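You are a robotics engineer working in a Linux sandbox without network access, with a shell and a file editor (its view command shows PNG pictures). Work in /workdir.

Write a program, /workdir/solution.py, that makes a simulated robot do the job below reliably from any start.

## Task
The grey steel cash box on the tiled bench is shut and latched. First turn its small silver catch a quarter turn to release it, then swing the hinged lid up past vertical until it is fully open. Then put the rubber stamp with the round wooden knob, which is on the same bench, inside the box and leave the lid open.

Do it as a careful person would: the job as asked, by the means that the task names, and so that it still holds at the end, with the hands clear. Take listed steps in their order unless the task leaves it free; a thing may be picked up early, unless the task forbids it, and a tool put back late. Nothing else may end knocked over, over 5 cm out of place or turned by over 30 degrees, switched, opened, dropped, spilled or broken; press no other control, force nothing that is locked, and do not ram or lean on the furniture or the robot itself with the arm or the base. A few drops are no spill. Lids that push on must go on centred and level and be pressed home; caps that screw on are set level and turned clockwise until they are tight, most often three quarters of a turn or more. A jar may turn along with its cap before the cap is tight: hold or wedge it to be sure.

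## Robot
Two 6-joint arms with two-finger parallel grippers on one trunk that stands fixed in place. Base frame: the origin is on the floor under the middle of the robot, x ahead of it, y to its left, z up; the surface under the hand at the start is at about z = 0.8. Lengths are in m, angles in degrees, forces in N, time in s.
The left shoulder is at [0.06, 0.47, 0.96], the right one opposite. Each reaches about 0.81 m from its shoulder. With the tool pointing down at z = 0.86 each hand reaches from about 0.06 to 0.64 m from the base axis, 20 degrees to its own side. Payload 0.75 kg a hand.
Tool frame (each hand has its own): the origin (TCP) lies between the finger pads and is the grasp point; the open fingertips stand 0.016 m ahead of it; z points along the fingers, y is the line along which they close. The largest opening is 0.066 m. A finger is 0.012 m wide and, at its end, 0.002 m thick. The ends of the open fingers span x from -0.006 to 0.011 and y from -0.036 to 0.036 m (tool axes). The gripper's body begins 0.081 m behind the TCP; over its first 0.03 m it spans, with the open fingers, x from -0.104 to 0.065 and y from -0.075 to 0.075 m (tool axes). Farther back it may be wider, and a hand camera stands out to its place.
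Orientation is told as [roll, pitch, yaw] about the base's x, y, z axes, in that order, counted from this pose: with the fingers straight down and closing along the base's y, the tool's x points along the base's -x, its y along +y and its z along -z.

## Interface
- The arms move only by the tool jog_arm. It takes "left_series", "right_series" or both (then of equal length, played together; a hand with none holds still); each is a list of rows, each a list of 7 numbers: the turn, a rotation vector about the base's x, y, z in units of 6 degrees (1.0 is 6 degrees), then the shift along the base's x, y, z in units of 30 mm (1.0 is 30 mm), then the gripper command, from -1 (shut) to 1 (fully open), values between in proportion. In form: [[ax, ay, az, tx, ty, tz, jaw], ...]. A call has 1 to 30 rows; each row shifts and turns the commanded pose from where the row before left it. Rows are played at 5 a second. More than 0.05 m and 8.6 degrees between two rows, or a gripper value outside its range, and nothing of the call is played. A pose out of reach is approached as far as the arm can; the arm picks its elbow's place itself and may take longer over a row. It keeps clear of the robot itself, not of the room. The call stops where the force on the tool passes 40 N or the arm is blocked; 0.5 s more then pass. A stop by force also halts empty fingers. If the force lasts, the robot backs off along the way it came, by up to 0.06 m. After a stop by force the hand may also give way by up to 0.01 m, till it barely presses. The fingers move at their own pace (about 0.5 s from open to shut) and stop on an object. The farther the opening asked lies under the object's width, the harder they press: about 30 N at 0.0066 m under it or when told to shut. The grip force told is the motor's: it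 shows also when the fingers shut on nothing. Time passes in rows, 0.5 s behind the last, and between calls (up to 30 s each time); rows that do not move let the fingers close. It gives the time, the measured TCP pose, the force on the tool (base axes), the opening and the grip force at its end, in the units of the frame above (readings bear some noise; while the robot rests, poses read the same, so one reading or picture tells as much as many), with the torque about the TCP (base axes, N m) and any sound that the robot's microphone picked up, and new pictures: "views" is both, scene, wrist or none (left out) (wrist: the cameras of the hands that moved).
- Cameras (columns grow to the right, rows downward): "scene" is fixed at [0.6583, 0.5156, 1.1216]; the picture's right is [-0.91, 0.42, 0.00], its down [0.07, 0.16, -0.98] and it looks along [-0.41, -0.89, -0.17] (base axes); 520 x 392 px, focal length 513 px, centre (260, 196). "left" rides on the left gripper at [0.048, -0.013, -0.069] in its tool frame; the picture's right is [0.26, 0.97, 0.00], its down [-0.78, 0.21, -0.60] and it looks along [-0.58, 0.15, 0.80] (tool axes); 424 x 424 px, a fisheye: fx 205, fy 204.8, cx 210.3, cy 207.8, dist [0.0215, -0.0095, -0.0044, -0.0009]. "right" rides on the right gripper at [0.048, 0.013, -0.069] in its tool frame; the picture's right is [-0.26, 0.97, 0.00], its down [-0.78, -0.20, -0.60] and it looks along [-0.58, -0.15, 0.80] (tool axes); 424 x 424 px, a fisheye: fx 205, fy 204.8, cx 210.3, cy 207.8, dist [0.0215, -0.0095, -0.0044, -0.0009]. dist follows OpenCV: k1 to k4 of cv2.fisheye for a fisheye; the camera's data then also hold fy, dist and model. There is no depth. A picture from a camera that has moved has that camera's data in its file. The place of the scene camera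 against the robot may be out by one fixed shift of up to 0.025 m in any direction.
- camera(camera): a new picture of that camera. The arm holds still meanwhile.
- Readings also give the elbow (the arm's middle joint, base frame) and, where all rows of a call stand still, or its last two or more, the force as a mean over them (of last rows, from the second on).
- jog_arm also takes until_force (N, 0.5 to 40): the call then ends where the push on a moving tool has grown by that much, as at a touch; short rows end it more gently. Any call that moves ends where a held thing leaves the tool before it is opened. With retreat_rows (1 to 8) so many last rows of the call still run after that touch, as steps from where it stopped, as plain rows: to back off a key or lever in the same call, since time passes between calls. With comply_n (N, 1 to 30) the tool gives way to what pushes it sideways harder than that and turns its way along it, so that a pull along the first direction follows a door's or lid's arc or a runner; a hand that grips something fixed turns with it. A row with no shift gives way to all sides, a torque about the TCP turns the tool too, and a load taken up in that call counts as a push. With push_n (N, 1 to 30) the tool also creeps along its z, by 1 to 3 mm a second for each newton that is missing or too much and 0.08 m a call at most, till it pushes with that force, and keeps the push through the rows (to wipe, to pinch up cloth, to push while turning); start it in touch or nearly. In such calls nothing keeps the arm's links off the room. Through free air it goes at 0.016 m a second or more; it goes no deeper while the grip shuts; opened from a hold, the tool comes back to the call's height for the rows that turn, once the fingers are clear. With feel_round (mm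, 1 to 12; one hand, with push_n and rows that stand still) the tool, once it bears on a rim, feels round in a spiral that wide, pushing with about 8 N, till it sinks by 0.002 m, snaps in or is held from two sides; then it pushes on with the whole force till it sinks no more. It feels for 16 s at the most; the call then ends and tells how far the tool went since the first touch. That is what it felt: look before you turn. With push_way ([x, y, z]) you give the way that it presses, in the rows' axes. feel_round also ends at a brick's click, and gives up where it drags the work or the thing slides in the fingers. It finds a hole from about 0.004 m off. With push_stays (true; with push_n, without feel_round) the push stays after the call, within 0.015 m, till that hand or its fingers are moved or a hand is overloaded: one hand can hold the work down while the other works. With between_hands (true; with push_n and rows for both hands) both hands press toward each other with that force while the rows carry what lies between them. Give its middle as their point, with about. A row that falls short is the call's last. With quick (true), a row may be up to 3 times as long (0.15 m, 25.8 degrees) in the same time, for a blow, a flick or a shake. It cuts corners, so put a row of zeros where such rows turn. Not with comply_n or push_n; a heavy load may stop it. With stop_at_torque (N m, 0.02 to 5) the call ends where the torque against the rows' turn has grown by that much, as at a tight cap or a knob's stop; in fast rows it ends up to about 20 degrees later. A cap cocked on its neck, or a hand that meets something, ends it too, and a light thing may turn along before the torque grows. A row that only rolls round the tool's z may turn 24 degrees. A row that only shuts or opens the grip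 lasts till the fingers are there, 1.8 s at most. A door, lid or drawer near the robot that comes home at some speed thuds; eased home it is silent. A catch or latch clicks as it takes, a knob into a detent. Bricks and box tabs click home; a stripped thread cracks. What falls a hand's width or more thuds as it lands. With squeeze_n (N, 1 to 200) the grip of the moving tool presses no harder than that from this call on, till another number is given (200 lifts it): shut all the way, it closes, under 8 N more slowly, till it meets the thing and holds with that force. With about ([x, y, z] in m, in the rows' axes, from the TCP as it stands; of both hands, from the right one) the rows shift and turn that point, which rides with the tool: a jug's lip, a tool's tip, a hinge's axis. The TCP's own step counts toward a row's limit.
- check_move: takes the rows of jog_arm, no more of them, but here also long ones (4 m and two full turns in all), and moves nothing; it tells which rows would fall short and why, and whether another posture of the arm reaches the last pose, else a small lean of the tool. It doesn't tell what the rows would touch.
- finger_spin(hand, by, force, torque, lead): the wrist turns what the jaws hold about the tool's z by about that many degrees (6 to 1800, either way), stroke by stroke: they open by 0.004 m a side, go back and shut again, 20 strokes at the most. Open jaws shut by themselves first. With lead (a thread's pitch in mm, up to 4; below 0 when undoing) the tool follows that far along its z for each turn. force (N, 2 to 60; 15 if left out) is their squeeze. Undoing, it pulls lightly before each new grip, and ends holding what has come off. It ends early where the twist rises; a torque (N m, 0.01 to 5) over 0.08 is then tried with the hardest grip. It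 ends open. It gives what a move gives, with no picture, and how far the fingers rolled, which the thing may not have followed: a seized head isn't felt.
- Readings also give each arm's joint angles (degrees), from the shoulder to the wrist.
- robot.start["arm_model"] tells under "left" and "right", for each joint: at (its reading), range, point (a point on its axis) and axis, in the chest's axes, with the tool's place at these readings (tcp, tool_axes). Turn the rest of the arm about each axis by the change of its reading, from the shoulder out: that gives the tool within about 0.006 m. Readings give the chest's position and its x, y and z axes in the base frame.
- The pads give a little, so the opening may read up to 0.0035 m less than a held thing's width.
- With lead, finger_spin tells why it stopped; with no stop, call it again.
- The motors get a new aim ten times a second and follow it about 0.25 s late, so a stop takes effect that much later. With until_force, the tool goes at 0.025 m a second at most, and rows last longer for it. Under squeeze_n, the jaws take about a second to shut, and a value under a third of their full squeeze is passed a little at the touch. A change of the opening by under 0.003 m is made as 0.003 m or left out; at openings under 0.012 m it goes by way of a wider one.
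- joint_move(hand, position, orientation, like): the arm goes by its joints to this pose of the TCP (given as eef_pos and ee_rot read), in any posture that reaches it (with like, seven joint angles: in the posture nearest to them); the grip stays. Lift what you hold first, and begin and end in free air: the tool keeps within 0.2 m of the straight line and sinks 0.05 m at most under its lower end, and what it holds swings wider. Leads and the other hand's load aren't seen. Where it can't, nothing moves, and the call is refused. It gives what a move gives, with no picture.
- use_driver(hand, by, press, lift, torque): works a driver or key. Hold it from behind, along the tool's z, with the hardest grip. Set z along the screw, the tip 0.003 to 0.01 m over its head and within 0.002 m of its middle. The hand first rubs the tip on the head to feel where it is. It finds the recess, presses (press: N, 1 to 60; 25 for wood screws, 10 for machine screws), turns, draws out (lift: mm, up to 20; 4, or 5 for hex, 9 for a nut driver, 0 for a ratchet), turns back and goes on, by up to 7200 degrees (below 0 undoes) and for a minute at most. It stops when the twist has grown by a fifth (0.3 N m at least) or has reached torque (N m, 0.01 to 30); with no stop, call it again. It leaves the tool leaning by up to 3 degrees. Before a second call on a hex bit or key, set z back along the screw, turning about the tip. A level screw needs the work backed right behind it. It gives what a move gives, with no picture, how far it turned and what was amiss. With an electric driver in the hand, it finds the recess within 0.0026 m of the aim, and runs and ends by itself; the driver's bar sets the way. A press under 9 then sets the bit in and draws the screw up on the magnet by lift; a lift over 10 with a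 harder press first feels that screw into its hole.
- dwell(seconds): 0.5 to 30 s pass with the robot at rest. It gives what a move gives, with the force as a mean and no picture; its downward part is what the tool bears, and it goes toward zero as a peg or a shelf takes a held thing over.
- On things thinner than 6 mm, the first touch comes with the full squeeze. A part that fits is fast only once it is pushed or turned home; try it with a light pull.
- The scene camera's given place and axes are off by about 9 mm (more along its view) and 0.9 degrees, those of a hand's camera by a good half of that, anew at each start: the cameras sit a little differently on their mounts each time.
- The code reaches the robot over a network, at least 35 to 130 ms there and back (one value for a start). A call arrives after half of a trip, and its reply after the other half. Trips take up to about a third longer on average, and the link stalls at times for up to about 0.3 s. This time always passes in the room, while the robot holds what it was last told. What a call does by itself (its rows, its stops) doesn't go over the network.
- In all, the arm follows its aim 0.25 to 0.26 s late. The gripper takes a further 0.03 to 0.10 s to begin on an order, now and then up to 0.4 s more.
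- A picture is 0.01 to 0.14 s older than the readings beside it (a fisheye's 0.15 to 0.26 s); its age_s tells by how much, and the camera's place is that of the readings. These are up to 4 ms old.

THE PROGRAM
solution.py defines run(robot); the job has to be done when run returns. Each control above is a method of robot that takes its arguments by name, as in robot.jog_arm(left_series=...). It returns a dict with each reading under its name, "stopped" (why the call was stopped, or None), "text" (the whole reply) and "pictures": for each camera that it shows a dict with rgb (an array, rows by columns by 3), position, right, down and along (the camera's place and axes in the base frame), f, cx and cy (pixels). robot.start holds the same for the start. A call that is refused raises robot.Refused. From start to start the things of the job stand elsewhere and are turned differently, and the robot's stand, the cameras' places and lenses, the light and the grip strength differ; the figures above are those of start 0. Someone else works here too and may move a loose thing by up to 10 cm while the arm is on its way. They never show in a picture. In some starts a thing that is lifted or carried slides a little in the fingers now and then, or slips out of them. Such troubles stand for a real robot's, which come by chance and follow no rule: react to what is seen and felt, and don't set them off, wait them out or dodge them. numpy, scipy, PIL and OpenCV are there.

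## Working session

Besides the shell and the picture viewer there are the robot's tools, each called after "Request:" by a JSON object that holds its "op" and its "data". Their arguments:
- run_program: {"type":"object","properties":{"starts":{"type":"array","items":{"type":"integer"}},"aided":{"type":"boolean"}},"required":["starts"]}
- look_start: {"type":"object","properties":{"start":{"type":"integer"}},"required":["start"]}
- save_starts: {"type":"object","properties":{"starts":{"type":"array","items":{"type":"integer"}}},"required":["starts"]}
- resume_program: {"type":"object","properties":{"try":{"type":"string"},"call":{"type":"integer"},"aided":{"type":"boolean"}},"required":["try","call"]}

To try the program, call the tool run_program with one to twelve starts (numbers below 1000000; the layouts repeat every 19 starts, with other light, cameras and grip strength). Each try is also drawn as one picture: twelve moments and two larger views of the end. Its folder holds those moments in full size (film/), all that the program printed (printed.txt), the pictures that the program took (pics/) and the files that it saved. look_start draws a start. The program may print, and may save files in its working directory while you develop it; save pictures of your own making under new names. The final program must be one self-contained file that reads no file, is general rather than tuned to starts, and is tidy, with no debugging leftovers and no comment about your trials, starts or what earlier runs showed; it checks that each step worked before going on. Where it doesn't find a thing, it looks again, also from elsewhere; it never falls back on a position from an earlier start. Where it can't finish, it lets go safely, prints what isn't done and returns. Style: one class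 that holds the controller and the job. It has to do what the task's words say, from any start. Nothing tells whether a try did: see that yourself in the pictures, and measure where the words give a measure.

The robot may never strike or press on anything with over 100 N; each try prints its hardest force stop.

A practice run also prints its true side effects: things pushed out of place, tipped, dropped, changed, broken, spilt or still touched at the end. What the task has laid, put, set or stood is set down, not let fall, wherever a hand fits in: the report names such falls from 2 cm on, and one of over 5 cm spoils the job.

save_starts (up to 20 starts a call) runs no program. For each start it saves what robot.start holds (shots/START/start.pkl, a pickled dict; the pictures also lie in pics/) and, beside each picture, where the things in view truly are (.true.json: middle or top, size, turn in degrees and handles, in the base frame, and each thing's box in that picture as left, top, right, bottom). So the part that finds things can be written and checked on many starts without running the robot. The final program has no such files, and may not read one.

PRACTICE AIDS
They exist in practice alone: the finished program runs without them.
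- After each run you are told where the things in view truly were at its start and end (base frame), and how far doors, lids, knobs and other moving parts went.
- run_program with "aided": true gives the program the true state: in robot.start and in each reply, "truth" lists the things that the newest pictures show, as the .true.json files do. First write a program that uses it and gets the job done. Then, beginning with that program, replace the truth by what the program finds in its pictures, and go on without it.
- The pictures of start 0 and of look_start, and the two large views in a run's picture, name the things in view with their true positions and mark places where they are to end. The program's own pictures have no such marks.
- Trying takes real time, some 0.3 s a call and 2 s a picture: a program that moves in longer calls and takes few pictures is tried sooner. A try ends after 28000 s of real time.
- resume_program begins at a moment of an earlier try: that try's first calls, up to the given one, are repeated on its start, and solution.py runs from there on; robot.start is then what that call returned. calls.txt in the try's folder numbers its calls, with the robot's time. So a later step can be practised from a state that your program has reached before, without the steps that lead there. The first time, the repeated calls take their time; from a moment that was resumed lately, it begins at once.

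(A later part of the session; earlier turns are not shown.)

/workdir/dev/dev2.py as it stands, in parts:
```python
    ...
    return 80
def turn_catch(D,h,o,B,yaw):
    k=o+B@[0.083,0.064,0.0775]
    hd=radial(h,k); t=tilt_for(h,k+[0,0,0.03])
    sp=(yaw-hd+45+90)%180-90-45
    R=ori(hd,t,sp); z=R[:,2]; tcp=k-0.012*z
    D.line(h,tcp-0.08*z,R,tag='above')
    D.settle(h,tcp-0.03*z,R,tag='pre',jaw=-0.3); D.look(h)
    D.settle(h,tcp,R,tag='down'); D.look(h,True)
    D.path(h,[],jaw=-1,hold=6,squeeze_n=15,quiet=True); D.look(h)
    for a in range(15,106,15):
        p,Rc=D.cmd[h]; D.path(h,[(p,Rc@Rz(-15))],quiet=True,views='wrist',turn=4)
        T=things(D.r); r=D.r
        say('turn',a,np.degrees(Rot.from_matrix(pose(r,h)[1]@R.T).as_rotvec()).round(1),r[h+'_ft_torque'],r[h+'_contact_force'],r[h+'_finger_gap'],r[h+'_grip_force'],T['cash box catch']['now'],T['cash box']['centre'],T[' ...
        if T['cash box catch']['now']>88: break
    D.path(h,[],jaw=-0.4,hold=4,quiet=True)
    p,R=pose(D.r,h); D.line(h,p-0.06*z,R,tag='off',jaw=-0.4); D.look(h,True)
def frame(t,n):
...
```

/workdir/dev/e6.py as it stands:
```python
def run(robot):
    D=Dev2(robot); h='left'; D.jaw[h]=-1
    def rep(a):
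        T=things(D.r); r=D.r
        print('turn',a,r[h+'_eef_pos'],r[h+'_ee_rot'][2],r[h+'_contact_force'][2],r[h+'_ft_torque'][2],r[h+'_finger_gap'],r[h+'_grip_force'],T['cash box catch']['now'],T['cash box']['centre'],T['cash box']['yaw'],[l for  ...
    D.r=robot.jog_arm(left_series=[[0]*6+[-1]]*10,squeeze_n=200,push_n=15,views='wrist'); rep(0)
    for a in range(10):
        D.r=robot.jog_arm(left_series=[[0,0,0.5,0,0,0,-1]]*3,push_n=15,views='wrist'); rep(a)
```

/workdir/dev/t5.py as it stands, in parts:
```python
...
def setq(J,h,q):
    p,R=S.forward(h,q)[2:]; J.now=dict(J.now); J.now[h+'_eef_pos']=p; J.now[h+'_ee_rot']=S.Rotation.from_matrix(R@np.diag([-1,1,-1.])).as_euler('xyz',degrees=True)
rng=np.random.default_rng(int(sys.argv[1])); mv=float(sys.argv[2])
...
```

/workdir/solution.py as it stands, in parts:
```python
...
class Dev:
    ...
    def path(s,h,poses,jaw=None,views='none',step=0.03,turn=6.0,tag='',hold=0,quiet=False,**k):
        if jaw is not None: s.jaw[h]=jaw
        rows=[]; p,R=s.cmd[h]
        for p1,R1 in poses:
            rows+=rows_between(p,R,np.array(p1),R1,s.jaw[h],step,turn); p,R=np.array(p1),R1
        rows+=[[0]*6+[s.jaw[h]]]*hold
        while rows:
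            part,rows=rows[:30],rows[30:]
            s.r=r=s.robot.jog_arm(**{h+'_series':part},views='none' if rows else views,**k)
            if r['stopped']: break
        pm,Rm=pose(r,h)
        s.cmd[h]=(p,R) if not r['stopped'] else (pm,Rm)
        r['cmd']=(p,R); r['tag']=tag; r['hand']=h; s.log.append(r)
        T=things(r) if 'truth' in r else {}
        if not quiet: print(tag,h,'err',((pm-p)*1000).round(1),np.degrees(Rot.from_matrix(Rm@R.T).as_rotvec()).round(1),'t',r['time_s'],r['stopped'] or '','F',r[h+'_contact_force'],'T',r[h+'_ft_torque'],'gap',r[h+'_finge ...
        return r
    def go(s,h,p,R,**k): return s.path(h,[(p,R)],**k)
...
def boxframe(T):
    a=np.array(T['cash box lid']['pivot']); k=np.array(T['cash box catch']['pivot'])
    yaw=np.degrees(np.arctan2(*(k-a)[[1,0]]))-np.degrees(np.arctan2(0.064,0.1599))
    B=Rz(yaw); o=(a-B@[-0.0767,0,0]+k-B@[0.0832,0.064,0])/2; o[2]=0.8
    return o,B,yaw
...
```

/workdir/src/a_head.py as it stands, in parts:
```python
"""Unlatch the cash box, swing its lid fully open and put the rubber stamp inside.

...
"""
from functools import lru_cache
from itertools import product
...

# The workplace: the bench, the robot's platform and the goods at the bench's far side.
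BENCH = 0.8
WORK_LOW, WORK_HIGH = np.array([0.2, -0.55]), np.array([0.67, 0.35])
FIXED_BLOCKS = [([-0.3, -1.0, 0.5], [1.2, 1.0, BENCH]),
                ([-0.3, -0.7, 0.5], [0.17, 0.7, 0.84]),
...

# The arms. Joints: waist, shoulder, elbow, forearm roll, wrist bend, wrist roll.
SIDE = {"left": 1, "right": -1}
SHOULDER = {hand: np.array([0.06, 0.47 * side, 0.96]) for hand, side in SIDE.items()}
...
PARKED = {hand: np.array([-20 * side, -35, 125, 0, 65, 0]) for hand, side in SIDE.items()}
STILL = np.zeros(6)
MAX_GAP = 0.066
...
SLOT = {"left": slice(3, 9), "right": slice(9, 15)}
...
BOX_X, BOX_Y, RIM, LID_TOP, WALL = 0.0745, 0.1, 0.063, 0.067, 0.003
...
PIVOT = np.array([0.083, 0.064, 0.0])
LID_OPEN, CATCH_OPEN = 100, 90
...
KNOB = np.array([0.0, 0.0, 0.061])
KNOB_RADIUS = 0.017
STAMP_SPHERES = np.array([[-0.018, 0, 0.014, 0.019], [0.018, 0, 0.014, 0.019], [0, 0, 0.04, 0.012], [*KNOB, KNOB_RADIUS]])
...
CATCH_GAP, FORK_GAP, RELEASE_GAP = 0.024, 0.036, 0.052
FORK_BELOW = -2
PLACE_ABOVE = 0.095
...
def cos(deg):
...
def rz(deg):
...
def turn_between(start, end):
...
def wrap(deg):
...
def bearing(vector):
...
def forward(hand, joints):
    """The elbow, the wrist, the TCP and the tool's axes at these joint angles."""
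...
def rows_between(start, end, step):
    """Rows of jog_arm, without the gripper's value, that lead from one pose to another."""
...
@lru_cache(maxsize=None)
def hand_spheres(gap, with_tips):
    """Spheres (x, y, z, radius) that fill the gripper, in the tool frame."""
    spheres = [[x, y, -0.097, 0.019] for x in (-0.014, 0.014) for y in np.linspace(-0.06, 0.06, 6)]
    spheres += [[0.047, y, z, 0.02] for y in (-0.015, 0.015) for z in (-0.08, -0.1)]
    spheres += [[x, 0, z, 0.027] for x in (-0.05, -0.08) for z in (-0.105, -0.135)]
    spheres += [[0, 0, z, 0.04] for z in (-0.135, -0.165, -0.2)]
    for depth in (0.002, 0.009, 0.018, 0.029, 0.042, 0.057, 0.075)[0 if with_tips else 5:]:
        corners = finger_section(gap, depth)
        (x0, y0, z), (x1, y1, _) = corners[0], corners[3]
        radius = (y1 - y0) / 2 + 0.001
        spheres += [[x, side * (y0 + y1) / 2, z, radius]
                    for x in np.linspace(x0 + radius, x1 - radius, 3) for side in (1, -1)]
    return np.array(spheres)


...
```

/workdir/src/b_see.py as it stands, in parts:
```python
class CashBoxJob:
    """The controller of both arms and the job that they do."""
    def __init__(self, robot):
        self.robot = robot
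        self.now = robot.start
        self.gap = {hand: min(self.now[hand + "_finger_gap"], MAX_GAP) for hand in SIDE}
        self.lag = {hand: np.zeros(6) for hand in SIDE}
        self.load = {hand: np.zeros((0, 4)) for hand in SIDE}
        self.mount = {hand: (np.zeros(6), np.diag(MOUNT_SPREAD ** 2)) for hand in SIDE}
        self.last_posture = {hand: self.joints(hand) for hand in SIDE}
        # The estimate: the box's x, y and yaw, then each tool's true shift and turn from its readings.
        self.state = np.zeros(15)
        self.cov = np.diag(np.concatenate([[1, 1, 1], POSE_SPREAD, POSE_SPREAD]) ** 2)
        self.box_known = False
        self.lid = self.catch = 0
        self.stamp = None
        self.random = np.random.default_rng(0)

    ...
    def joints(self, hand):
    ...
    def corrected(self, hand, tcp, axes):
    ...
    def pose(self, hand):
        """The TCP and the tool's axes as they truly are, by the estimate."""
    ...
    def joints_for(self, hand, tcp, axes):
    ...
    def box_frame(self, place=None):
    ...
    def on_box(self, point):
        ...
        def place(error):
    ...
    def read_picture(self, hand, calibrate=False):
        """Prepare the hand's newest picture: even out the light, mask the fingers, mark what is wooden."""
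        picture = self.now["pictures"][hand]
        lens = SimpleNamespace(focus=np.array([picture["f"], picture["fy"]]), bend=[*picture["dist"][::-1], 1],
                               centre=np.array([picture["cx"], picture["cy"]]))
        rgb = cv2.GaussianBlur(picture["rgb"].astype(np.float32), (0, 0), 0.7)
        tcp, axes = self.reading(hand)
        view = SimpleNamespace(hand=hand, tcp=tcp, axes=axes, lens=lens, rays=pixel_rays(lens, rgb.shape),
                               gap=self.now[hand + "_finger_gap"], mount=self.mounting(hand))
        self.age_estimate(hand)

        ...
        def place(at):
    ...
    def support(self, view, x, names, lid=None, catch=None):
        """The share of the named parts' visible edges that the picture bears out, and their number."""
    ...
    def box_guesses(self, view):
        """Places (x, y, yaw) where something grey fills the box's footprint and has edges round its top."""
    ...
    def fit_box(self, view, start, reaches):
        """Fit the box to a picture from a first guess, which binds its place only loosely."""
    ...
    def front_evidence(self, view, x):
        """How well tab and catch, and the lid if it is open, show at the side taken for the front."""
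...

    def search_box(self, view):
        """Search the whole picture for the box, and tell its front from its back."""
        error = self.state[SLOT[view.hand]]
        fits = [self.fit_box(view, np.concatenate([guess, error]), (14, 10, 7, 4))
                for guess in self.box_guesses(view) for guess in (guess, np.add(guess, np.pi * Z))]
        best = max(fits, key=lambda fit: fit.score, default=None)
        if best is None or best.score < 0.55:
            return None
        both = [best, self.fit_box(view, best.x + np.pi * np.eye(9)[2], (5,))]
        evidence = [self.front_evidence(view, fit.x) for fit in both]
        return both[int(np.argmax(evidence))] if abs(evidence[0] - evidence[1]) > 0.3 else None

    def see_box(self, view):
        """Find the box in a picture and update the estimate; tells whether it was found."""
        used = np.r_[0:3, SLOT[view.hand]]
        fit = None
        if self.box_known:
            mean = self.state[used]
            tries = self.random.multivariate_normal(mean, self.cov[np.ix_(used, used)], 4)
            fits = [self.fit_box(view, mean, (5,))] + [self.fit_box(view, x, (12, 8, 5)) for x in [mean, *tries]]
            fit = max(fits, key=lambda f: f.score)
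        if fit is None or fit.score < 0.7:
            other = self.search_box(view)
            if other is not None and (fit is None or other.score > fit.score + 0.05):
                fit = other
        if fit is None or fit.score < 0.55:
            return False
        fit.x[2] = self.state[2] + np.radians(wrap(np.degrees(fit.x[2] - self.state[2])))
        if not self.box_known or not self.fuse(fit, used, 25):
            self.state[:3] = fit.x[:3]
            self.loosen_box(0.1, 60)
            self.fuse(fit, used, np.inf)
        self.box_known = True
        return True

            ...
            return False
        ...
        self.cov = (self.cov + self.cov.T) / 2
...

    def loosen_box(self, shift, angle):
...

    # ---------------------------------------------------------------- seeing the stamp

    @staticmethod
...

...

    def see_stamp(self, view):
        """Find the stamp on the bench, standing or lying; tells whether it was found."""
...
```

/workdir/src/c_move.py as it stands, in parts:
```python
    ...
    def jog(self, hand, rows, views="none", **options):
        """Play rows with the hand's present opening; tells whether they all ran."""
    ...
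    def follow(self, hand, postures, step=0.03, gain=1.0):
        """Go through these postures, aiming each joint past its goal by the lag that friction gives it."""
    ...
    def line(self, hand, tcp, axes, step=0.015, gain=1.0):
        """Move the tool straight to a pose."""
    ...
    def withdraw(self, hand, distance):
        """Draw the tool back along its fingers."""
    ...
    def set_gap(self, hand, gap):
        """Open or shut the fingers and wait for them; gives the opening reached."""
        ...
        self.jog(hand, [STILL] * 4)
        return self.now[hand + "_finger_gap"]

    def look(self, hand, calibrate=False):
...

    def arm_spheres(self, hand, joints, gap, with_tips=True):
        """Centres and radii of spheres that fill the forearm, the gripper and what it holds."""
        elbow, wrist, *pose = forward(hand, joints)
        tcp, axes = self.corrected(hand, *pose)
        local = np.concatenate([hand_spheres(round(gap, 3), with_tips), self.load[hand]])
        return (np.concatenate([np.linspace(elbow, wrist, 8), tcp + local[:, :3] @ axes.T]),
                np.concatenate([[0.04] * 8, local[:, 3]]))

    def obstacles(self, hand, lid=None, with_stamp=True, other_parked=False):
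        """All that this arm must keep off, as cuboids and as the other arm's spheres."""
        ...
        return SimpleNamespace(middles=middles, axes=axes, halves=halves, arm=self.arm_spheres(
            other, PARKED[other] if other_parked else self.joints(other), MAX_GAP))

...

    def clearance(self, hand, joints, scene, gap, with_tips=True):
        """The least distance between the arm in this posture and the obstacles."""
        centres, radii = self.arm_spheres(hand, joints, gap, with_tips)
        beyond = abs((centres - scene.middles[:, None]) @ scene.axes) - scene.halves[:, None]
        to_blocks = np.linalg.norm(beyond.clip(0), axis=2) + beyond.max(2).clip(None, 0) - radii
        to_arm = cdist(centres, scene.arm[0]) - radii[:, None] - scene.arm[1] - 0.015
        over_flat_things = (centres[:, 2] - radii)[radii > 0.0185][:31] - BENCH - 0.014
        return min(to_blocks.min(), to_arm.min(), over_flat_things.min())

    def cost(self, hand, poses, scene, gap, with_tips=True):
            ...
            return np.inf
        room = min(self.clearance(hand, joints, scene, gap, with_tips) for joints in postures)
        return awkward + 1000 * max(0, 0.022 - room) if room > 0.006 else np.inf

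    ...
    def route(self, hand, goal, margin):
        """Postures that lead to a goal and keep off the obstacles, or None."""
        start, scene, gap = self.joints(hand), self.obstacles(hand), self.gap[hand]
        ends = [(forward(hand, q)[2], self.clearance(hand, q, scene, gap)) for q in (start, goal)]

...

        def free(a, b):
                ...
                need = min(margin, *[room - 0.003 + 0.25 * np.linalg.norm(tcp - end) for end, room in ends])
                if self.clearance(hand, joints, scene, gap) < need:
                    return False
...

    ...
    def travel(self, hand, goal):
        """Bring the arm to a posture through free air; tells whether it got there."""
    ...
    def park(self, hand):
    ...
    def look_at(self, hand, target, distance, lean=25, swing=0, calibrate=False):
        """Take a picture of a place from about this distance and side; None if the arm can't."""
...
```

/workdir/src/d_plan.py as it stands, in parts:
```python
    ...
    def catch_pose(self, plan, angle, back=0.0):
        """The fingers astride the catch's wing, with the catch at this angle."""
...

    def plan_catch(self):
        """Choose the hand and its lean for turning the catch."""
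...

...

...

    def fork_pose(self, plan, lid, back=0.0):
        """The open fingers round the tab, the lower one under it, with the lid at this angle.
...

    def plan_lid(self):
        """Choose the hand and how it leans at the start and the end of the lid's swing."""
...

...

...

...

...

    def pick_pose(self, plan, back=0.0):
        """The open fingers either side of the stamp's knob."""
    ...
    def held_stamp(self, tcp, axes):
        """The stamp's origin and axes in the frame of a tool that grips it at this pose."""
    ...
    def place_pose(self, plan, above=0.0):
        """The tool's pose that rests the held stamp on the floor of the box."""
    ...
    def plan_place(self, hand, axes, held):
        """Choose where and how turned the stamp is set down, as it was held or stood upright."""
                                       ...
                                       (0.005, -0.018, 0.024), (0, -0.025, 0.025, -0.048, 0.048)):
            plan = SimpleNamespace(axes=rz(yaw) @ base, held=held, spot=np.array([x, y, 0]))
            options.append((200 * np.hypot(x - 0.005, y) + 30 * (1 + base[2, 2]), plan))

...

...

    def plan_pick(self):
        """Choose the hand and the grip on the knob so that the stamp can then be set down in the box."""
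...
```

```bash
cd /workdir; python - <<'E'
import re
p='src/a_head.py'; s=open(p).read()
s=s.replace('''# The workplace: the bench, the robot's platform and the goods at the bench's far side.''','''# The workplace: the bench with what lies flat on it, the robot's platform and trunk, the goods at the far side.''')
s=s.replace("FIXED_BLOCKS = [([-0.3, -1.0, 0.5], [1.2, 1.0, BENCH]),","FIXED_BLOCKS = [([-0.3, -1.0, 0.5], [1.2, 1.0, BENCH + 0.016]),")
s=s.replace('''# The arms. Joints''','''# Viewpoints for a search: hand, place looked at, distance, lean and swing.
BOX_VIEWS = [("left", (0.44, 0.03), 0.42, 25, 0), ("right", (0.44, 0.0), 0.42, 25, 0),
             ("left", (0.48, 0.1), 0.36, 15, 30), ("right", (0.38, -0.12), 0.36, 15, -30),
             ("left", (0.34, 0.0), 0.38, 15, -15), ("left", (0.44, 0.22), 0.4, 10, 0)]
STAMP_VIEWS = [("right", (0.42, -0.25), 0.36, 15, 0), ("right", (0.38, -0.08), 0.34, 15, 0),
               ("left", (0.4, 0.15), 0.36, 15, 0), ("right", (0.54, -0.3), 0.32, 20, 0),
               ("right", (0.32, -0.4), 0.32, 10, 0), ("left", (0.54, 0.0), 0.32, 30, 0)]

# The arms. Joints''')
open(p,'w').write(s)
p='src/c_move.py'; s=open(p).read()
s=s.replace('''    def arm_spheres(self, hand, joints, gap, with_tips=True):
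        """Centres and radii of spheres that fill the forearm, the gripper and what it holds."""
        elbow, wrist, *pose = forward(hand, joints)
        tcp, axes = self.corrected(hand, *pose)
        local = np.concatenate([hand_spheres(round(gap, 3), with_tips), self.load[hand]])
''','''    def arm_spheres(self, hand, joints, local):
        """Centres and radii of spheres that fill the forearm, and of those given in the tool frame."""
        elbow, wrist, *pose = forward(hand, joints)
        tcp, axes = self.corrected(hand, *pose)
''')
s=s.replace("other, PARKED[other] if other_parked else self.joints(other), MAX_GAP))","other, PARKED[other] if other_parked else self.joints(other), hand_spheres(MAX_GAP)))")
s=s.replace('''    def clearance(self, hand, joints, scene, gap, with_tips=True):
        """The least distance between the arm in this posture and the obstacles."""
        centres, radii = self.arm_spheres(hand, joints, gap, with_tips)
''','''    def clearance(self, hand, joints, scene, spheres):
        """The least distance between the arm in this posture and the obstacles."""
        centres, radii = self.arm_spheres(hand, joints, spheres)
''')
s=s.replace('''        over_flat_things = (centres[:, 2] - radii)[radii > 0.0185][:31] - BENCH - 0.014
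        return min(to_blocks.min(), to_arm.min(), over_flat_things.min())''','''        return min(to_blocks.min(), to_arm.min())''')
s=s.replace("room = min(self.clearance(hand, joints, scene, gap, with_tips) for joints in postures)","room = min(self.clearance(hand, joints, scene, hand_spheres(gap, with_tips)) for joints in postures)")
s=s.replace('''        start, scene, gap = self.joints(hand), self.obstacles(hand), self.gap[hand]
        ends = [(forward(hand, q)[2], self.clearance(hand, q, scene, gap)) for q in (start, goal)]''','''        start, scene = self.joints(hand), self.obstacles(hand)
        spheres = hand_spheres(self.gap[hand])
        if self.held is not None:
            origin, axes = self.held
            load = np.column_stack([origin + STAMP_SPHERES[:, :3] @ axes.T, STAMP_SPHERES[:, 3]])
            spheres = np.concatenate([hand_spheres(2 * KNOB_RADIUS), load])
        ends = [(forward(hand, q)[2], self.clearance(hand, q, scene, spheres)) for q in (start, goal)]''')
s=s.replace("if self.clearance(hand, joints, scene, gap) < need:","if self.clearance(hand, joints, scene, spheres) < need:")
open(p,'w').write(s)
p='src/a_head.py'; s=open(p).read()
s=s.replace("def hand_spheres(gap, with_tips):","def hand_spheres(gap, with_tips=True):")
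open(p,'w').write(s)
p='src/b_see.py'; s=open(p).read()
s=s.replace("        self.load = {hand: np.zeros((0, 4)) for hand in SIDE}\n","")
s=s.replace("        self.stamp = None\n        self.random","        self.stamp = self.held = None\n        self.random")
old=s[s.index("    def search_box(self, view):"):s.index("        fit.x[2] = self.state[2] + np.radians(wrap(")]
new='''    def search_box(self, view):
        """Search the whole picture for the box, and tell its front from its back."""
        error = self.state[SLOT[view.hand]]
        starts = [np.concatenate([guess + half * np.pi * Z, error])
                  for guess in self.box_guesses(view) for half in (0, 1)]
        if self.box_known:
            starts = [x for x in starts if np.linalg.norm(x[:2] - self.state[:2]) < 0.16
                      and np.cos(x[2] - self.state[2]) > 0.7]
        best = max((self.fit_box(view, x, (14, 10, 7, 4)) for x in starts), key=lambda fit: fit.score, default=None)
        if best is None or self.box_known:
            return best
        both = [best, self.fit_box(view, best.x + np.pi * np.eye(9)[2], (5,))]
        evidence = [self.front_evidence(view, fit.x) for fit in both]
        return both[int(np.argmax(evidence))] if abs(evidence[0] - evidence[1]) > 0.3 else None

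    def see_box(self, view):
        """Find the box in a picture and update the estimate; tells whether it was found."""
        used = np.r_[0:3, SLOT[view.hand]]
        fit = None
        if self.box_known:
            mean = self.state[used]
            tries = self.random.multivariate_normal(mean, self.cov[np.ix_(used, used)], 4)
            fits = [self.fit_box(view, mean, (5,))] + [self.fit_box(view, x, (12, 8, 5)) for x in [mean, *tries]]
            fit = max(fits, key=lambda f: f.score)
        if fit is None or fit.score < 0.8:
            other = self.search_box(view)
            if other is not None and (fit is None or other.score > fit.score + 0.05):
                fit = other
        self.last_fit = fit
        if fit is None or fit.score < 0.66:
            return False
'''
s=s.replace(old,new)
s=s.replace('''    # ---------------------------------------------------------------- seeing the stamp
''','''    def measure(self, view, part, angles):
        """The angle of the lid or the catch that fits the picture best, or None where none fits."""
        names = ["lid", "tab"] if part == "lid" else ["tongue", "wing"]
        x = self.state[np.r_[0:3, SLOT[view.hand]]]
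        shares = [self.support(view, x, names, **{part: angle})[0] for angle in angles]
        shares = np.convolve(shares, [0.25, 0.5, 0.25], "same")
        self.last_shares = shares
        return angles[int(np.argmax(shares))] if max(shares) > 0.45 else None

    # ---------------------------------------------------------------- seeing the stamp
''')
open(p,'w').write(s)
E
cat > src/e_job.py <<'E'

    # ---------------------------------------------------------------- searching and closing in

    def search(self, see, viewpoints, name):
        """Look from one viewpoint after another until the thing is seen."""
        for hand, place, *how in viewpoints:
            view = self.look_at(hand, np.array([*place, BENCH + 0.03]), *how)
            if view is not None and see(view):
                return view
        raise RuntimeError(f"the {name} was not found")

    def views_of(self, place, distance, first=None):
        """Viewpoints from which both hands look at a place, the given or the nearer hand first."""
        hands = sorted(SIDE, key=lambda hand: (hand != first, np.linalg.norm(place[:2] - SHOULDER[hand][:2])))
        return [(hand, place[:2], distance, lean, swing) for lean, swing in ((20, 0), (30, 30)) for hand in hands]

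    def find_box(self, hand=None):
        known = self.views_of(self.state, 0.38, hand) if self.box_known else []
        return self.search(self.see_box, known + BOX_VIEWS, "cash box")

    def find_stamp(self, hand=None):
        known = self.views_of(self.stamp.origin, 0.32, hand)[:1] if self.stamp is not None else []
        return self.search(self.see_stamp, known + STAMP_VIEWS, "stamp")

    def close_in(self, plan, pose_at, see, stops):
        """Near the work stop by stop, looking until it stays put; False if it was lost or has moved far."""
        hand, first = plan.hand, pose_at(0)[0]
        self.park(self.other(hand))
        if not self.travel(hand, self.joints_for(hand, *pose_at(stops[0]))):
            return False
        for back in stops:
            for _ in range(4):
                self.settle(hand, *pose_at(back), tolerance=0.003, tries=2)
                before = self.joints_for(hand, *pose_at(0))
                if not see(self.look(hand)) or np.linalg.norm(pose_at(0)[0] - first) > 0.035:
                    self.withdraw(hand, stops[0] - back)
                    return False
                after = self.joints_for(hand, *pose_at(0))
                if np.linalg.norm(forward(hand, after)[2] - forward(hand, before)[2]) < 0.003:
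                    break
        return True

    # ---------------------------------------------------------------- the catch

    def turn_catch(self, press):
        """Pinch the catch's wing and turn it, pressing down so that the light box stays put."""
        plan = self.plan_catch()
        if plan is None:
            raise RuntimeError("the catch is out of reach")
        hand, start = plan.hand, self.catch
        self.gap[hand] = CATCH_GAP
        if not self.close_in(plan, partial(self.catch_pose, plan, start), self.see_box, (0.05, 0.022)):
            self.find_box(hand)
            return
        self.settle(hand, *self.catch_pose(plan, start))
        if 0.001 < self.set_gap(hand, 0) < 0.012:
            poses = [self.catch_pose(plan, angle) for angle in np.linspace(start, CATCH_OPEN + 8, 25)]
            rows = [row for a, b in zip(poses, poses[1:]) for row in rows_between(a, b, 0.01)]
            for part, force in (([STILL] * 10, press), (rows, press), ([STILL] * 15, 1)):
                self.jog(hand, part, push_n=force, push_way=[0, 0, -1])
        self.set_gap(hand, 0.016)
        self.withdraw(hand, 0.05)
        self.loosen_box(0.015, 8)
        self.check_catch(hand)

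    def check_catch(self, hand):
        """Measure how far the catch is turned."""
        def see(view):
            angle = self.measure(view, "catch", range(-6, 100, 3)) if self.see_box(view) else None
            self.catch = self.catch if angle is None else np.clip(angle, 0, CATCH_OPEN)
            return angle is not None

        self.set_gap(hand, RELEASE_GAP)
        if not see(self.look(hand)):
            self.search(see, self.views_of(self.on_box(PIVOT), 0.25, hand) + BOX_VIEWS, "catch")

    # ---------------------------------------------------------------- the lid

    def open_lid(self):
        """Slip one finger under the lid's tab and follow the lid's arc to its stop."""
        plan = self.plan_lid()
        if plan is None:
            raise RuntimeError("the lid's tab is out of reach")
        hand = plan.hand
        self.gap[hand] = FORK_GAP
        if not self.close_in(plan, partial(self.fork_pose, plan, FORK_BELOW), self.see_box, (0.05, 0.025)):
            self.find_box(hand)
            return
        self.settle(hand, *self.fork_pose(plan, FORK_BELOW))
        for angles in (np.arange(0, 12, 1.5), np.arange(12, 50, 3), np.arange(50, 85, 3), np.arange(85, LID_OPEN + 2, 1.0)):
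            if not self.follow(hand, [self.joints_for(hand, *self.fork_pose(plan, angle)) for angle in angles]):
                break
            self.look(hand)
        self.withdraw(hand, 0.05)
        self.lid = LID_OPEN
        self.loosen_box(0.01, 5)
        self.check_lid(hand)

    def check_lid(self, hand):
        """Measure how far the lid is open; gives the picture that showed it."""
        def see(view):
            self.lid = LID_OPEN
            angle = self.measure(view, "lid", range(70, 108, 2)) if self.see_box(view) else None
            self.lid = angle or 0
            if angle is None and not self.see_box(view):
                self.lid = LID_OPEN
                return False
            return True

        return self.search(see, self.views_of(self.state, 0.4, hand) + BOX_VIEWS, "cash box")

    # ---------------------------------------------------------------- the stamp

    def holds_stamp(self, hand):
        return self.now[hand + "_finger_gap"] > 0.012

    def pick_stamp(self):
        """Grip the stamp's knob and lift it; gives the hand that holds it, or None."""
        plan = self.plan_pick()
        if plan is None:
            raise RuntimeError("the stamp is out of reach")
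        hand = plan.hand
        self.gap[hand] = MAX_GAP
        if not self.close_in(plan, partial(self.pick_pose, plan), self.see_stamp, (0.09, 0.045)):
            return None
        self.settle(hand, *self.pick_pose(plan), tolerance=0.002)
        if self.set_gap(hand, 0) < 2 * KNOB_RADIUS - 0.007:
            self.set_gap(hand, MAX_GAP)
            self.withdraw(hand, 0.06)
            return None
        tcp, axes = self.pose(hand)
        self.held = self.held_stamp(tcp, axes)
        self.line(hand, tcp + 0.05 * Z, axes)
        return hand

    def place_stamp(self, hand):
        """Carry the held stamp over the box, set it down on the box's floor and let go."""
        for _ in range(4):
            plan = self.plan_place(hand, self.pose(hand)[1], self.held)[0]
            if plan is None:
                raise RuntimeError("the box is out of the reach of the hand that holds the stamp")
            arrived = self.close_in(plan, partial(self.place_pose, plan), self.see_box, (PLACE_ABOVE,))
            if arrived or not self.holds_stamp(hand):
                break
            self.find_box(hand)
        if arrived and self.holds_stamp(hand):
            self.settle(hand, *self.place_pose(plan, 0.025), tolerance=0.004, tries=2)
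            self.settle(hand, *self.place_pose(plan, -0.002), tolerance=0.003, tries=3)
        self.set_gap(hand, RELEASE_GAP)
        self.held = None
        self.withdraw(hand, 0.06)

    def stamp_is_inside(self):
        """Whether the stamp, where it was last seen, is within the box's walls."""
        origin, axes = self.box_frame()
        middle = (self.stamp.origin + self.stamp.axes @ KNOB / 2 - origin) @ axes
        return abs(middle[0]) < BOX_X and abs(middle[1]) < BOX_Y

    # ---------------------------------------------------------------- the job

    def run(self):
        for hand in SIDE:
            self.read_picture(hand, calibrate=True)
        for hand in SIDE:
            self.set_gap(hand, CATCH_GAP)
            self.look(hand, calibrate=True)
            self.gap[hand] = MAX_GAP
        self.find_stamp()
        self.find_box()
        for press in (15, 15, 20, 25, 25, 25):
            if self.catch < CATCH_OPEN - 10:
                self.turn_catch(press)
        for _ in range(4):
            if self.lid < LID_OPEN - 5:
                self.open_lid()
        for _ in range(4):
            hand = self.pick_stamp()
            if hand is not None:
                self.stamp = None
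                self.place_stamp(hand)
                view = self.check_lid(hand)
                if self.see_stamp(view) and self.stamp_is_inside():
                    break
            self.find_stamp(hand)
        for hand in SIDE:
            self.park(hand)
E
cat > src/f_run.py <<'E'


def run(robot):
    CashBoxJob(robot).run()
E
sed -i 's/from functools import lru_cache/from functools import lru_cache, partial/' src/a_head.py
python - <<'E'
p='/workdir/src/d_plan.py'; s=open(p).read()
s=s.replace("plan = SimpleNamespace(axes=rz(yaw) @ base, held=held,","plan = SimpleNamespace(hand=hand, axes=rz(yaw) @ base, held=held,")
open(p,'w').write(s)
E
cat > dev/harness.py <<'E'


# ---- dev harness
import pickle, time, traceback
OUT = open('out.txt', 'w'); LOG = []
def say(*a): print(*a, file=OUT, flush=True)
def r1(v, k=1): return np.round(np.asarray(v, float) * k, 1).tolist()
class Proxy:
    def __init__(s, robot):
        s.robot = robot; s.start = robot.start; s.Refused = robot.Refused; s.T = {}; LOG.append(dict(robot.start)); s.note(robot.start); s.job = None
    def note(s, r):
        for t in r.get('truth') or []: s.T[t['name']] = t
    def short(s):
        T = s.T; b = T.get('cash box', {}); st = T.get('rubber stamp', {})
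        return 'c/l', [T[n]['now'] for n in ('cash box catch', 'cash box lid') if n in T], b.get('centre'), b.get('yaw'), b.get('tilt'), 'st', st.get('centre'), st.get('tilt')
    def jog_arm(s, **k):
        r = s.robot.jog_arm(**k); s.note(r); h = 'left' if 'left_series' in k else 'right'
        ex = [l for l in r['text'].split('\n') if not l.startswith(('left_', 'right_', 'time_s', 'chest', 'left joints', 'right joints'))]
        say('   ', r['time_s'], h[0], len(k[h + '_series']), k.get('push_n') or '', r1(r[h + '_eef_pos'], 1000), 'F', r[h + '_contact_force'], r[h + '_ft_torque'][2], 'gap', r[h + '_finger_gap'], r[h + '_grip_force'], *s.short(), r['stopped'] or '', [e[:90] for e in ex if not e.startswith(('stopped', 'stops so', 'pictures', 'left:', 'right:'))] or '')
        if r.get('pictures'): r = dict(r); r['hand'] = h; r['T'] = dict(s.T); r['n'] = len(LOG); LOG.append(r)
        return r
def true_box(T):
    a = np.array(T['cash box lid']['pivot']); k = np.array(T['cash box catch']['pivot'])
    yaw = bearing(k - a) - bearing([0.1599, 0.064]); B = rz(yaw)
    return (a - B @ [-0.0767, 0, 0] + k - B @ [0.0832, 0.064, 0])[:2] / 2, yaw
class DevJob(CashBoxJob):
    def snap(s):
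        return dict(state=s.state.copy(), cov=s.cov.copy(), box_known=s.box_known, lid=s.lid, catch=s.catch, stamp=s.stamp, held=s.held, mount=dict(s.mount), last_posture=dict(s.last_posture))
    def read_picture(s, hand, calibrate=False):
        if 'n' in s.now: s.now['snap'] = s.snap()
        return super().read_picture(hand, calibrate)
    def see_box(s, view):
        t = time.process_time(); ok = super().see_box(view); T = s.robot.T; f = getattr(s, 'last_fit', None); e = ()
        if ok and 'cash box lid' in T and 'cash box catch' in T:
            o, yaw = true_box(T); e = 'err', r1(s.state[:2] - o, 1000), r1(wrap(np.degrees(s.state[2]) - yaw))
        x = s.state[SLOT[view.hand]]; s.now.setdefault('asked', []).append(('box', s.lid, ok))
        say('  #', s.now.get('n'), 'see_box', ok, 'lid', s.lid, f and (round(f.score, 2), round(f.share, 2), int(f.count)), r1(s.state[:2], 1000), round(np.degrees(s.state[2])), *e, 'arm', r1(x[:3], 1000), r1(np.degrees(x[3:])), round(time.process_time() - t, 1))
        return ok
    def see_stamp(s, view):
        ok = super().see_stamp(view); T = s.robot.T; e = (); s.now.setdefault('asked', []).append(('stamp', ok))
        if ok:
            c = s.stamp.origin + s.stamp.axes @ [0, 0, 0.039]; e = r1(c, 1000), s.stamp.upright, round(s.stamp.score, 2)
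            if 'rubber stamp' in T: e += 'err', r1(c - T['rubber stamp']['centre'], 1000)
        say('  #', s.now.get('n'), 'see_stamp', ok, *e); return ok
    def measure(s, view, part, angles):
        a = super().measure(view, part, angles); say('  #', s.now.get('n'), 'measure', part, a, round(max(s.last_shares), 2), 'true', s.robot.T.get('cash box ' + part, {}).get('now')); return a
    def settle(s, hand, tcp, axes, *a, **k):
        off = super().settle(hand, tcp, axes, *a, **k); say('   settle', r1(s.pose(hand)[0] - tcp, 1000), r1(np.degrees(turn_between(axes, s.pose(hand)[1])))); return off
def traced(name):
    def f(s, *a, **k):
        say(name, *[x for x in a if isinstance(x, (str, int, float))]); t = time.process_time(); r = getattr(CashBoxJob, name)(s, *a, **k)
        if name.startswith('plan_'):
            p = r[0] if isinstance(r, tuple) else r
            say(' ->', p and {k: (np.round(v, 2).tolist() if isinstance(v, np.ndarray) and v.ndim == 1 else v) for k, v in vars(p).items() if k not in ('scenes', 'axes', 'held')}, round(time.process_time() - t, 1))
        return r
    return f
for n in ('plan_catch', 'plan_lid', 'plan_pick', 'turn_catch', 'open_lid', 'pick_stamp', 'place_stamp', 'find_box', 'find_stamp', 'check_catch', 'check_lid', 'let_go'):
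    if hasattr(CashBoxJob, n): setattr(DevJob, n, traced(n))
def run(robot):
    try: DevJob(Proxy(robot)).run()
    except Exception as e: say(traceback.format_exc()); print('EXC', repr(e))
    finally: pickle.dump(LOG, open('log.pkl', 'wb'))
E
cat > mk.sh <<'E'
#!/bin/bash
cd /workdir; cat src/[a-y]_*.py > solution.py; [ "$1" = final ] || cat dev/harness.py >> solution.py; python -m py_compile solution.py && wc -l solution.py
E
chmod +x mk.sh; ./mk.sh; sed -i 's/J.load\[p.hand\]=np.c_\[.*S.STAMP_SPHERES\[:,3\]\]/J.held=pl.held/' dev/t5.py; python dev/t5.py 1 0 | cut -c1-220
```

```text
1255 solution.py
0 [0.48 0.01] 162 C r 0 [55.  0. 82. 72.] L r -1 [ 35 -10] [ 45 -30] [ 60. -60.  68.  19.] [ 54. -30.  43. -24.] S r (20, 1) [0.005 0.025] 12 [60.  3. 55. -8.] route 28 0.0 [0.1 0.3 0.9]
1 [ 0.37 -0.06] 89 C l 0 [69.  0. 75. 30.] L l -1 [35 10] [ 35 -10] [ 93. -73.  51.  16.] [ 50. -27.  38. -50.] S r (0, 1) [0.005 0.   ] 1 [ 68.   0.  72. -79.] route 48 0.2 [0.1 0.3 0.3]
2 [0.47 0.03] 218 C r 4 [57.  0. 77.  8.] L l 1 [35 20] [55 30] [ 56.  60.  76. -28.] [66. 33. 52.  4.] S r (30, 1) [0.005 0.   ] 10 [ 59. -14.  46.  27.] route 26 0.0 [0.1 0.3 1.1]
3 [0.53 0.07] 183 C r 16 [51. -5. 67. 51.] L l 1 [35  0] [45 30] [ 88.  70.  52. -20.] [52. -3. 37. 68.] S l (30, 1) [0.005 0.   ] 4 [73. -5. 38.  8.] route 17 0.0 [0.1 0.3 1.3]
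4 [0.43 0.08] 258 C r 16 [ 46.  -0.  69. -31.] L l -1 [45 40] [55 20] [ 49.  57.  87. 129.] [ 71.  39.  90. 146.] S r (30, 1) [ 0.024 -0.025] 15 [ 61.  16.  46. -32.] route 25 0.0 [0.2 0.3 1.4]
5 [0.47 0.12] 266 C l 24 [50. -8. 59. 58.] L l -1 [35 50] [55 20] [ 50.  68.  88. 130.] [ 70.  39.  92. 144.] S r (40, 1) [ 0.024 -0.025] 29 [57.  3. 33. -5.] route 27 0.0 [0.2 0.3 1.2]
6 [0.52 0.11] 173 C l 4 [ 57.   1.  76. -41.] L l 1 [ 35 -10] [45 20] [102.  76.  50. -22.] [56. -2. 40. 74.] S r (50, 1) [0.005 0.048] 37 [ 58.  41.  28. -53.] route 26 0.0 [0.1 0.3 1.4]
7 [ 0.37 -0.08] 248 C r 0 [ 90.   0.  67. -27.] L r 1 [ 35 -10] [55  0] [132. 102.  39. -41.] [63. 11. 55. 70.] S r (0, 1) [0.005 0.   ] 0 [ 78.   0.  68. 119.] route 18 0.0 [0.1 0.3 0.1]
8 [0.34 0.02] 256 C r 0 [ 69.   0.  75. -25.] L r 1 [ 35 -10] [45 10] [119.  98.  36. -32.] [56. -1. 43. 82.] S r (10, 1) [0.005 0.   ] 3 [66. -3. 64. 18.] route 26 0.0 [0.1 0.3 0.3]
9 [0.53 0.06] 177 C l 12 [ 48.   0.  72. 131.] L l 1 [35  0] [35 20] [ 92.  74.  47. -20.] [55. 21. 31. 52.] S r (40, 1) [0.005 0.048] 30 [ 60.  25.  36. -39.] route 29 0.0 [0.1 0.3 1.3]
10 [0.46 0.03] 100 C l 0 [78.  0. 71. 32.] L l -1 [35 10] [ 45 -20] [ 98. -73.  53.  20.] [ 53.  -1.  41. -70.] S r (30, 1) [0.024 0.025] 26 [ 58. -17.  49.  35.] route 35 0.1 [0.1 0.3 2. ]
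11 [0.5  0.05] 219 C r 12 [55.  0. 69.  5.] L l 1 [35 20] [55 30] [ 55.  60.  74. -27.] [61. 31. 53.  7.] S r (40, 1) [ 0.024 -0.025] 18 [ 66. -16.  30.  23.] route 19 0.0 [0.1 0.3 1.3]
12 [ 0.4  -0.03] 173 C r 0 [85.  0. 68. 64.] L r -1 [ 50 -10] [ 55 -20] [ 93. -51.  49.  18.] [ 63. -18.  52. -34.] S r (10, 1) [0.005 0.   ] 2 [68.  0. 62. -1.] route 28 0.1 [0.1 0.3 0.3]
13 [0.42 0.02] 250 C r 0 [ 52.   0.  83. -25.] L r 1 [ 35 -10] [35 10] [110.  93.  35. -25.] [54.  3. 31. 79.] S r (20, 1) [0.005 0.   ] 4 [65. -0. 52.  1.] route 18 0.0 [0.1 0.3 0.3]
14 [0.46 0.07] 94 C l 0 [86.  0. 68. 41.] L l -1 [35  0] [ 55 -20] [105. -77.  49.  29.] [ 53.  -2.  52. -61.] S r (50, 1) [0.024 0.048] 37 [ 62. -55.  46.  82.] route 44 0.1 [0.1 0.3 1.9]
15 [ 0.36 -0.07] 114 C r 0 [ 77.   0.  72. -49.] L l -1 [35 20] [25 10] [108. -97.  35.  20.] [ 54. -45.  27. -44.] S r (30, -1) [0.005 0.   ] 7 [  99.  -36.   42. -104.] route 37 0.1 [0.1 0.3 1.2]
16 [0.42 0.1 ] 220 C r 8 [52. -2. 75. 15.] L l 1 [35 10] [55 10] [ 71.  55.  84. -35.] [68. 35. 75.  1.] S r (30, 1) [0.024 0.   ] 23 [57. -3. 45.  6.] route 19 0.0 [0.1 0.3 1.3]
17 [0.54 0.07] 155 C l 8 [ 54.   2.  74. -24.] L l 1 [ 35 -10] [25  0] [104.  91.  33. -20.] [52. 38. 26. 47.] S r (40, 1) [0.005 0.048] 24 [ 59.  17.  34. -25.] route 22 0.0 [0.1 0.2 1.2]
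18 [0.51 0.09] 190 C l 12 [ 54.   4.  70. 117.] L l 1 [35  0] [55 30] [ 89.  67.  59. -24.] [58. -3. 44. 59.] S r (40, 1) [0.005 0.048] 35 [ 58.  11.  33. -16.] route 30 0.0 [0.1 0.2 1.2]
```

Request:
{"op": "run_program", "data": {"starts": [0], "aided": true}}

```text
start 0: the program ran to its end; ended at 199 s after 101 calls; force stops 0; side effects: none; picture: runs/012_start0/film.png
truly, at the start (base frame, m): cash box catch middle [0.388, -0.03, 0.873], turned to -0.0 degrees (shut 0.0, open 90.0); cash box lid middle [0.479, 0.007, 0.865], turned to -0.0 degrees (shut 0.0, open 100.0); rubber stamp middle [0.407, -0.314, 0.839], turned 43.0 degrees; cash box middle [0.475, 0.008, 0.834], turned 161.0 degrees; ink pad middle [0.46, 0.25, 0.808], turned -90.0 degrees
truly, at the end (base frame, m): cash box catch middle [0.386, -0.021, 0.873], turned to 90.0 degrees (shut 0.0, open 90.0); cash box lid middle [0.57, -0.018, 0.94], turned to 100.0 degrees (shut 0.0, open 100.0); rubber stamp middle [0.463, -0.038, 0.841], turned 94.0 degrees; cash box middle [0.477, 0.01, 0.834], turned 163.0 degrees; ink pad middle [0.46, 0.25, 0.808], turned -90.0 degrees
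truly, parts that move: cash box catch turns from 0 (shut) to 90 (open) degrees: -0 at the start, -0 to 90 on the way, 90 at the end; cash box lid turns from 0 (shut) to 100 (open) degrees: -0 at the start, -0 to 100 on the way, 100 at the end; dial scale cradle slides from -2 (shut) to 16 (open) mm: -0 at the start, -0 to -0 on the way, -0 at the end; zero screw turns from -150 (shut) to 150 (open) degrees: 0 at the start, 0 to 0 on the way, 0 at the end; scale needle turns from -60 (shut) to 410 (open) degrees: -0 at the start, -0 to -0 on the way, -0 at the end
```

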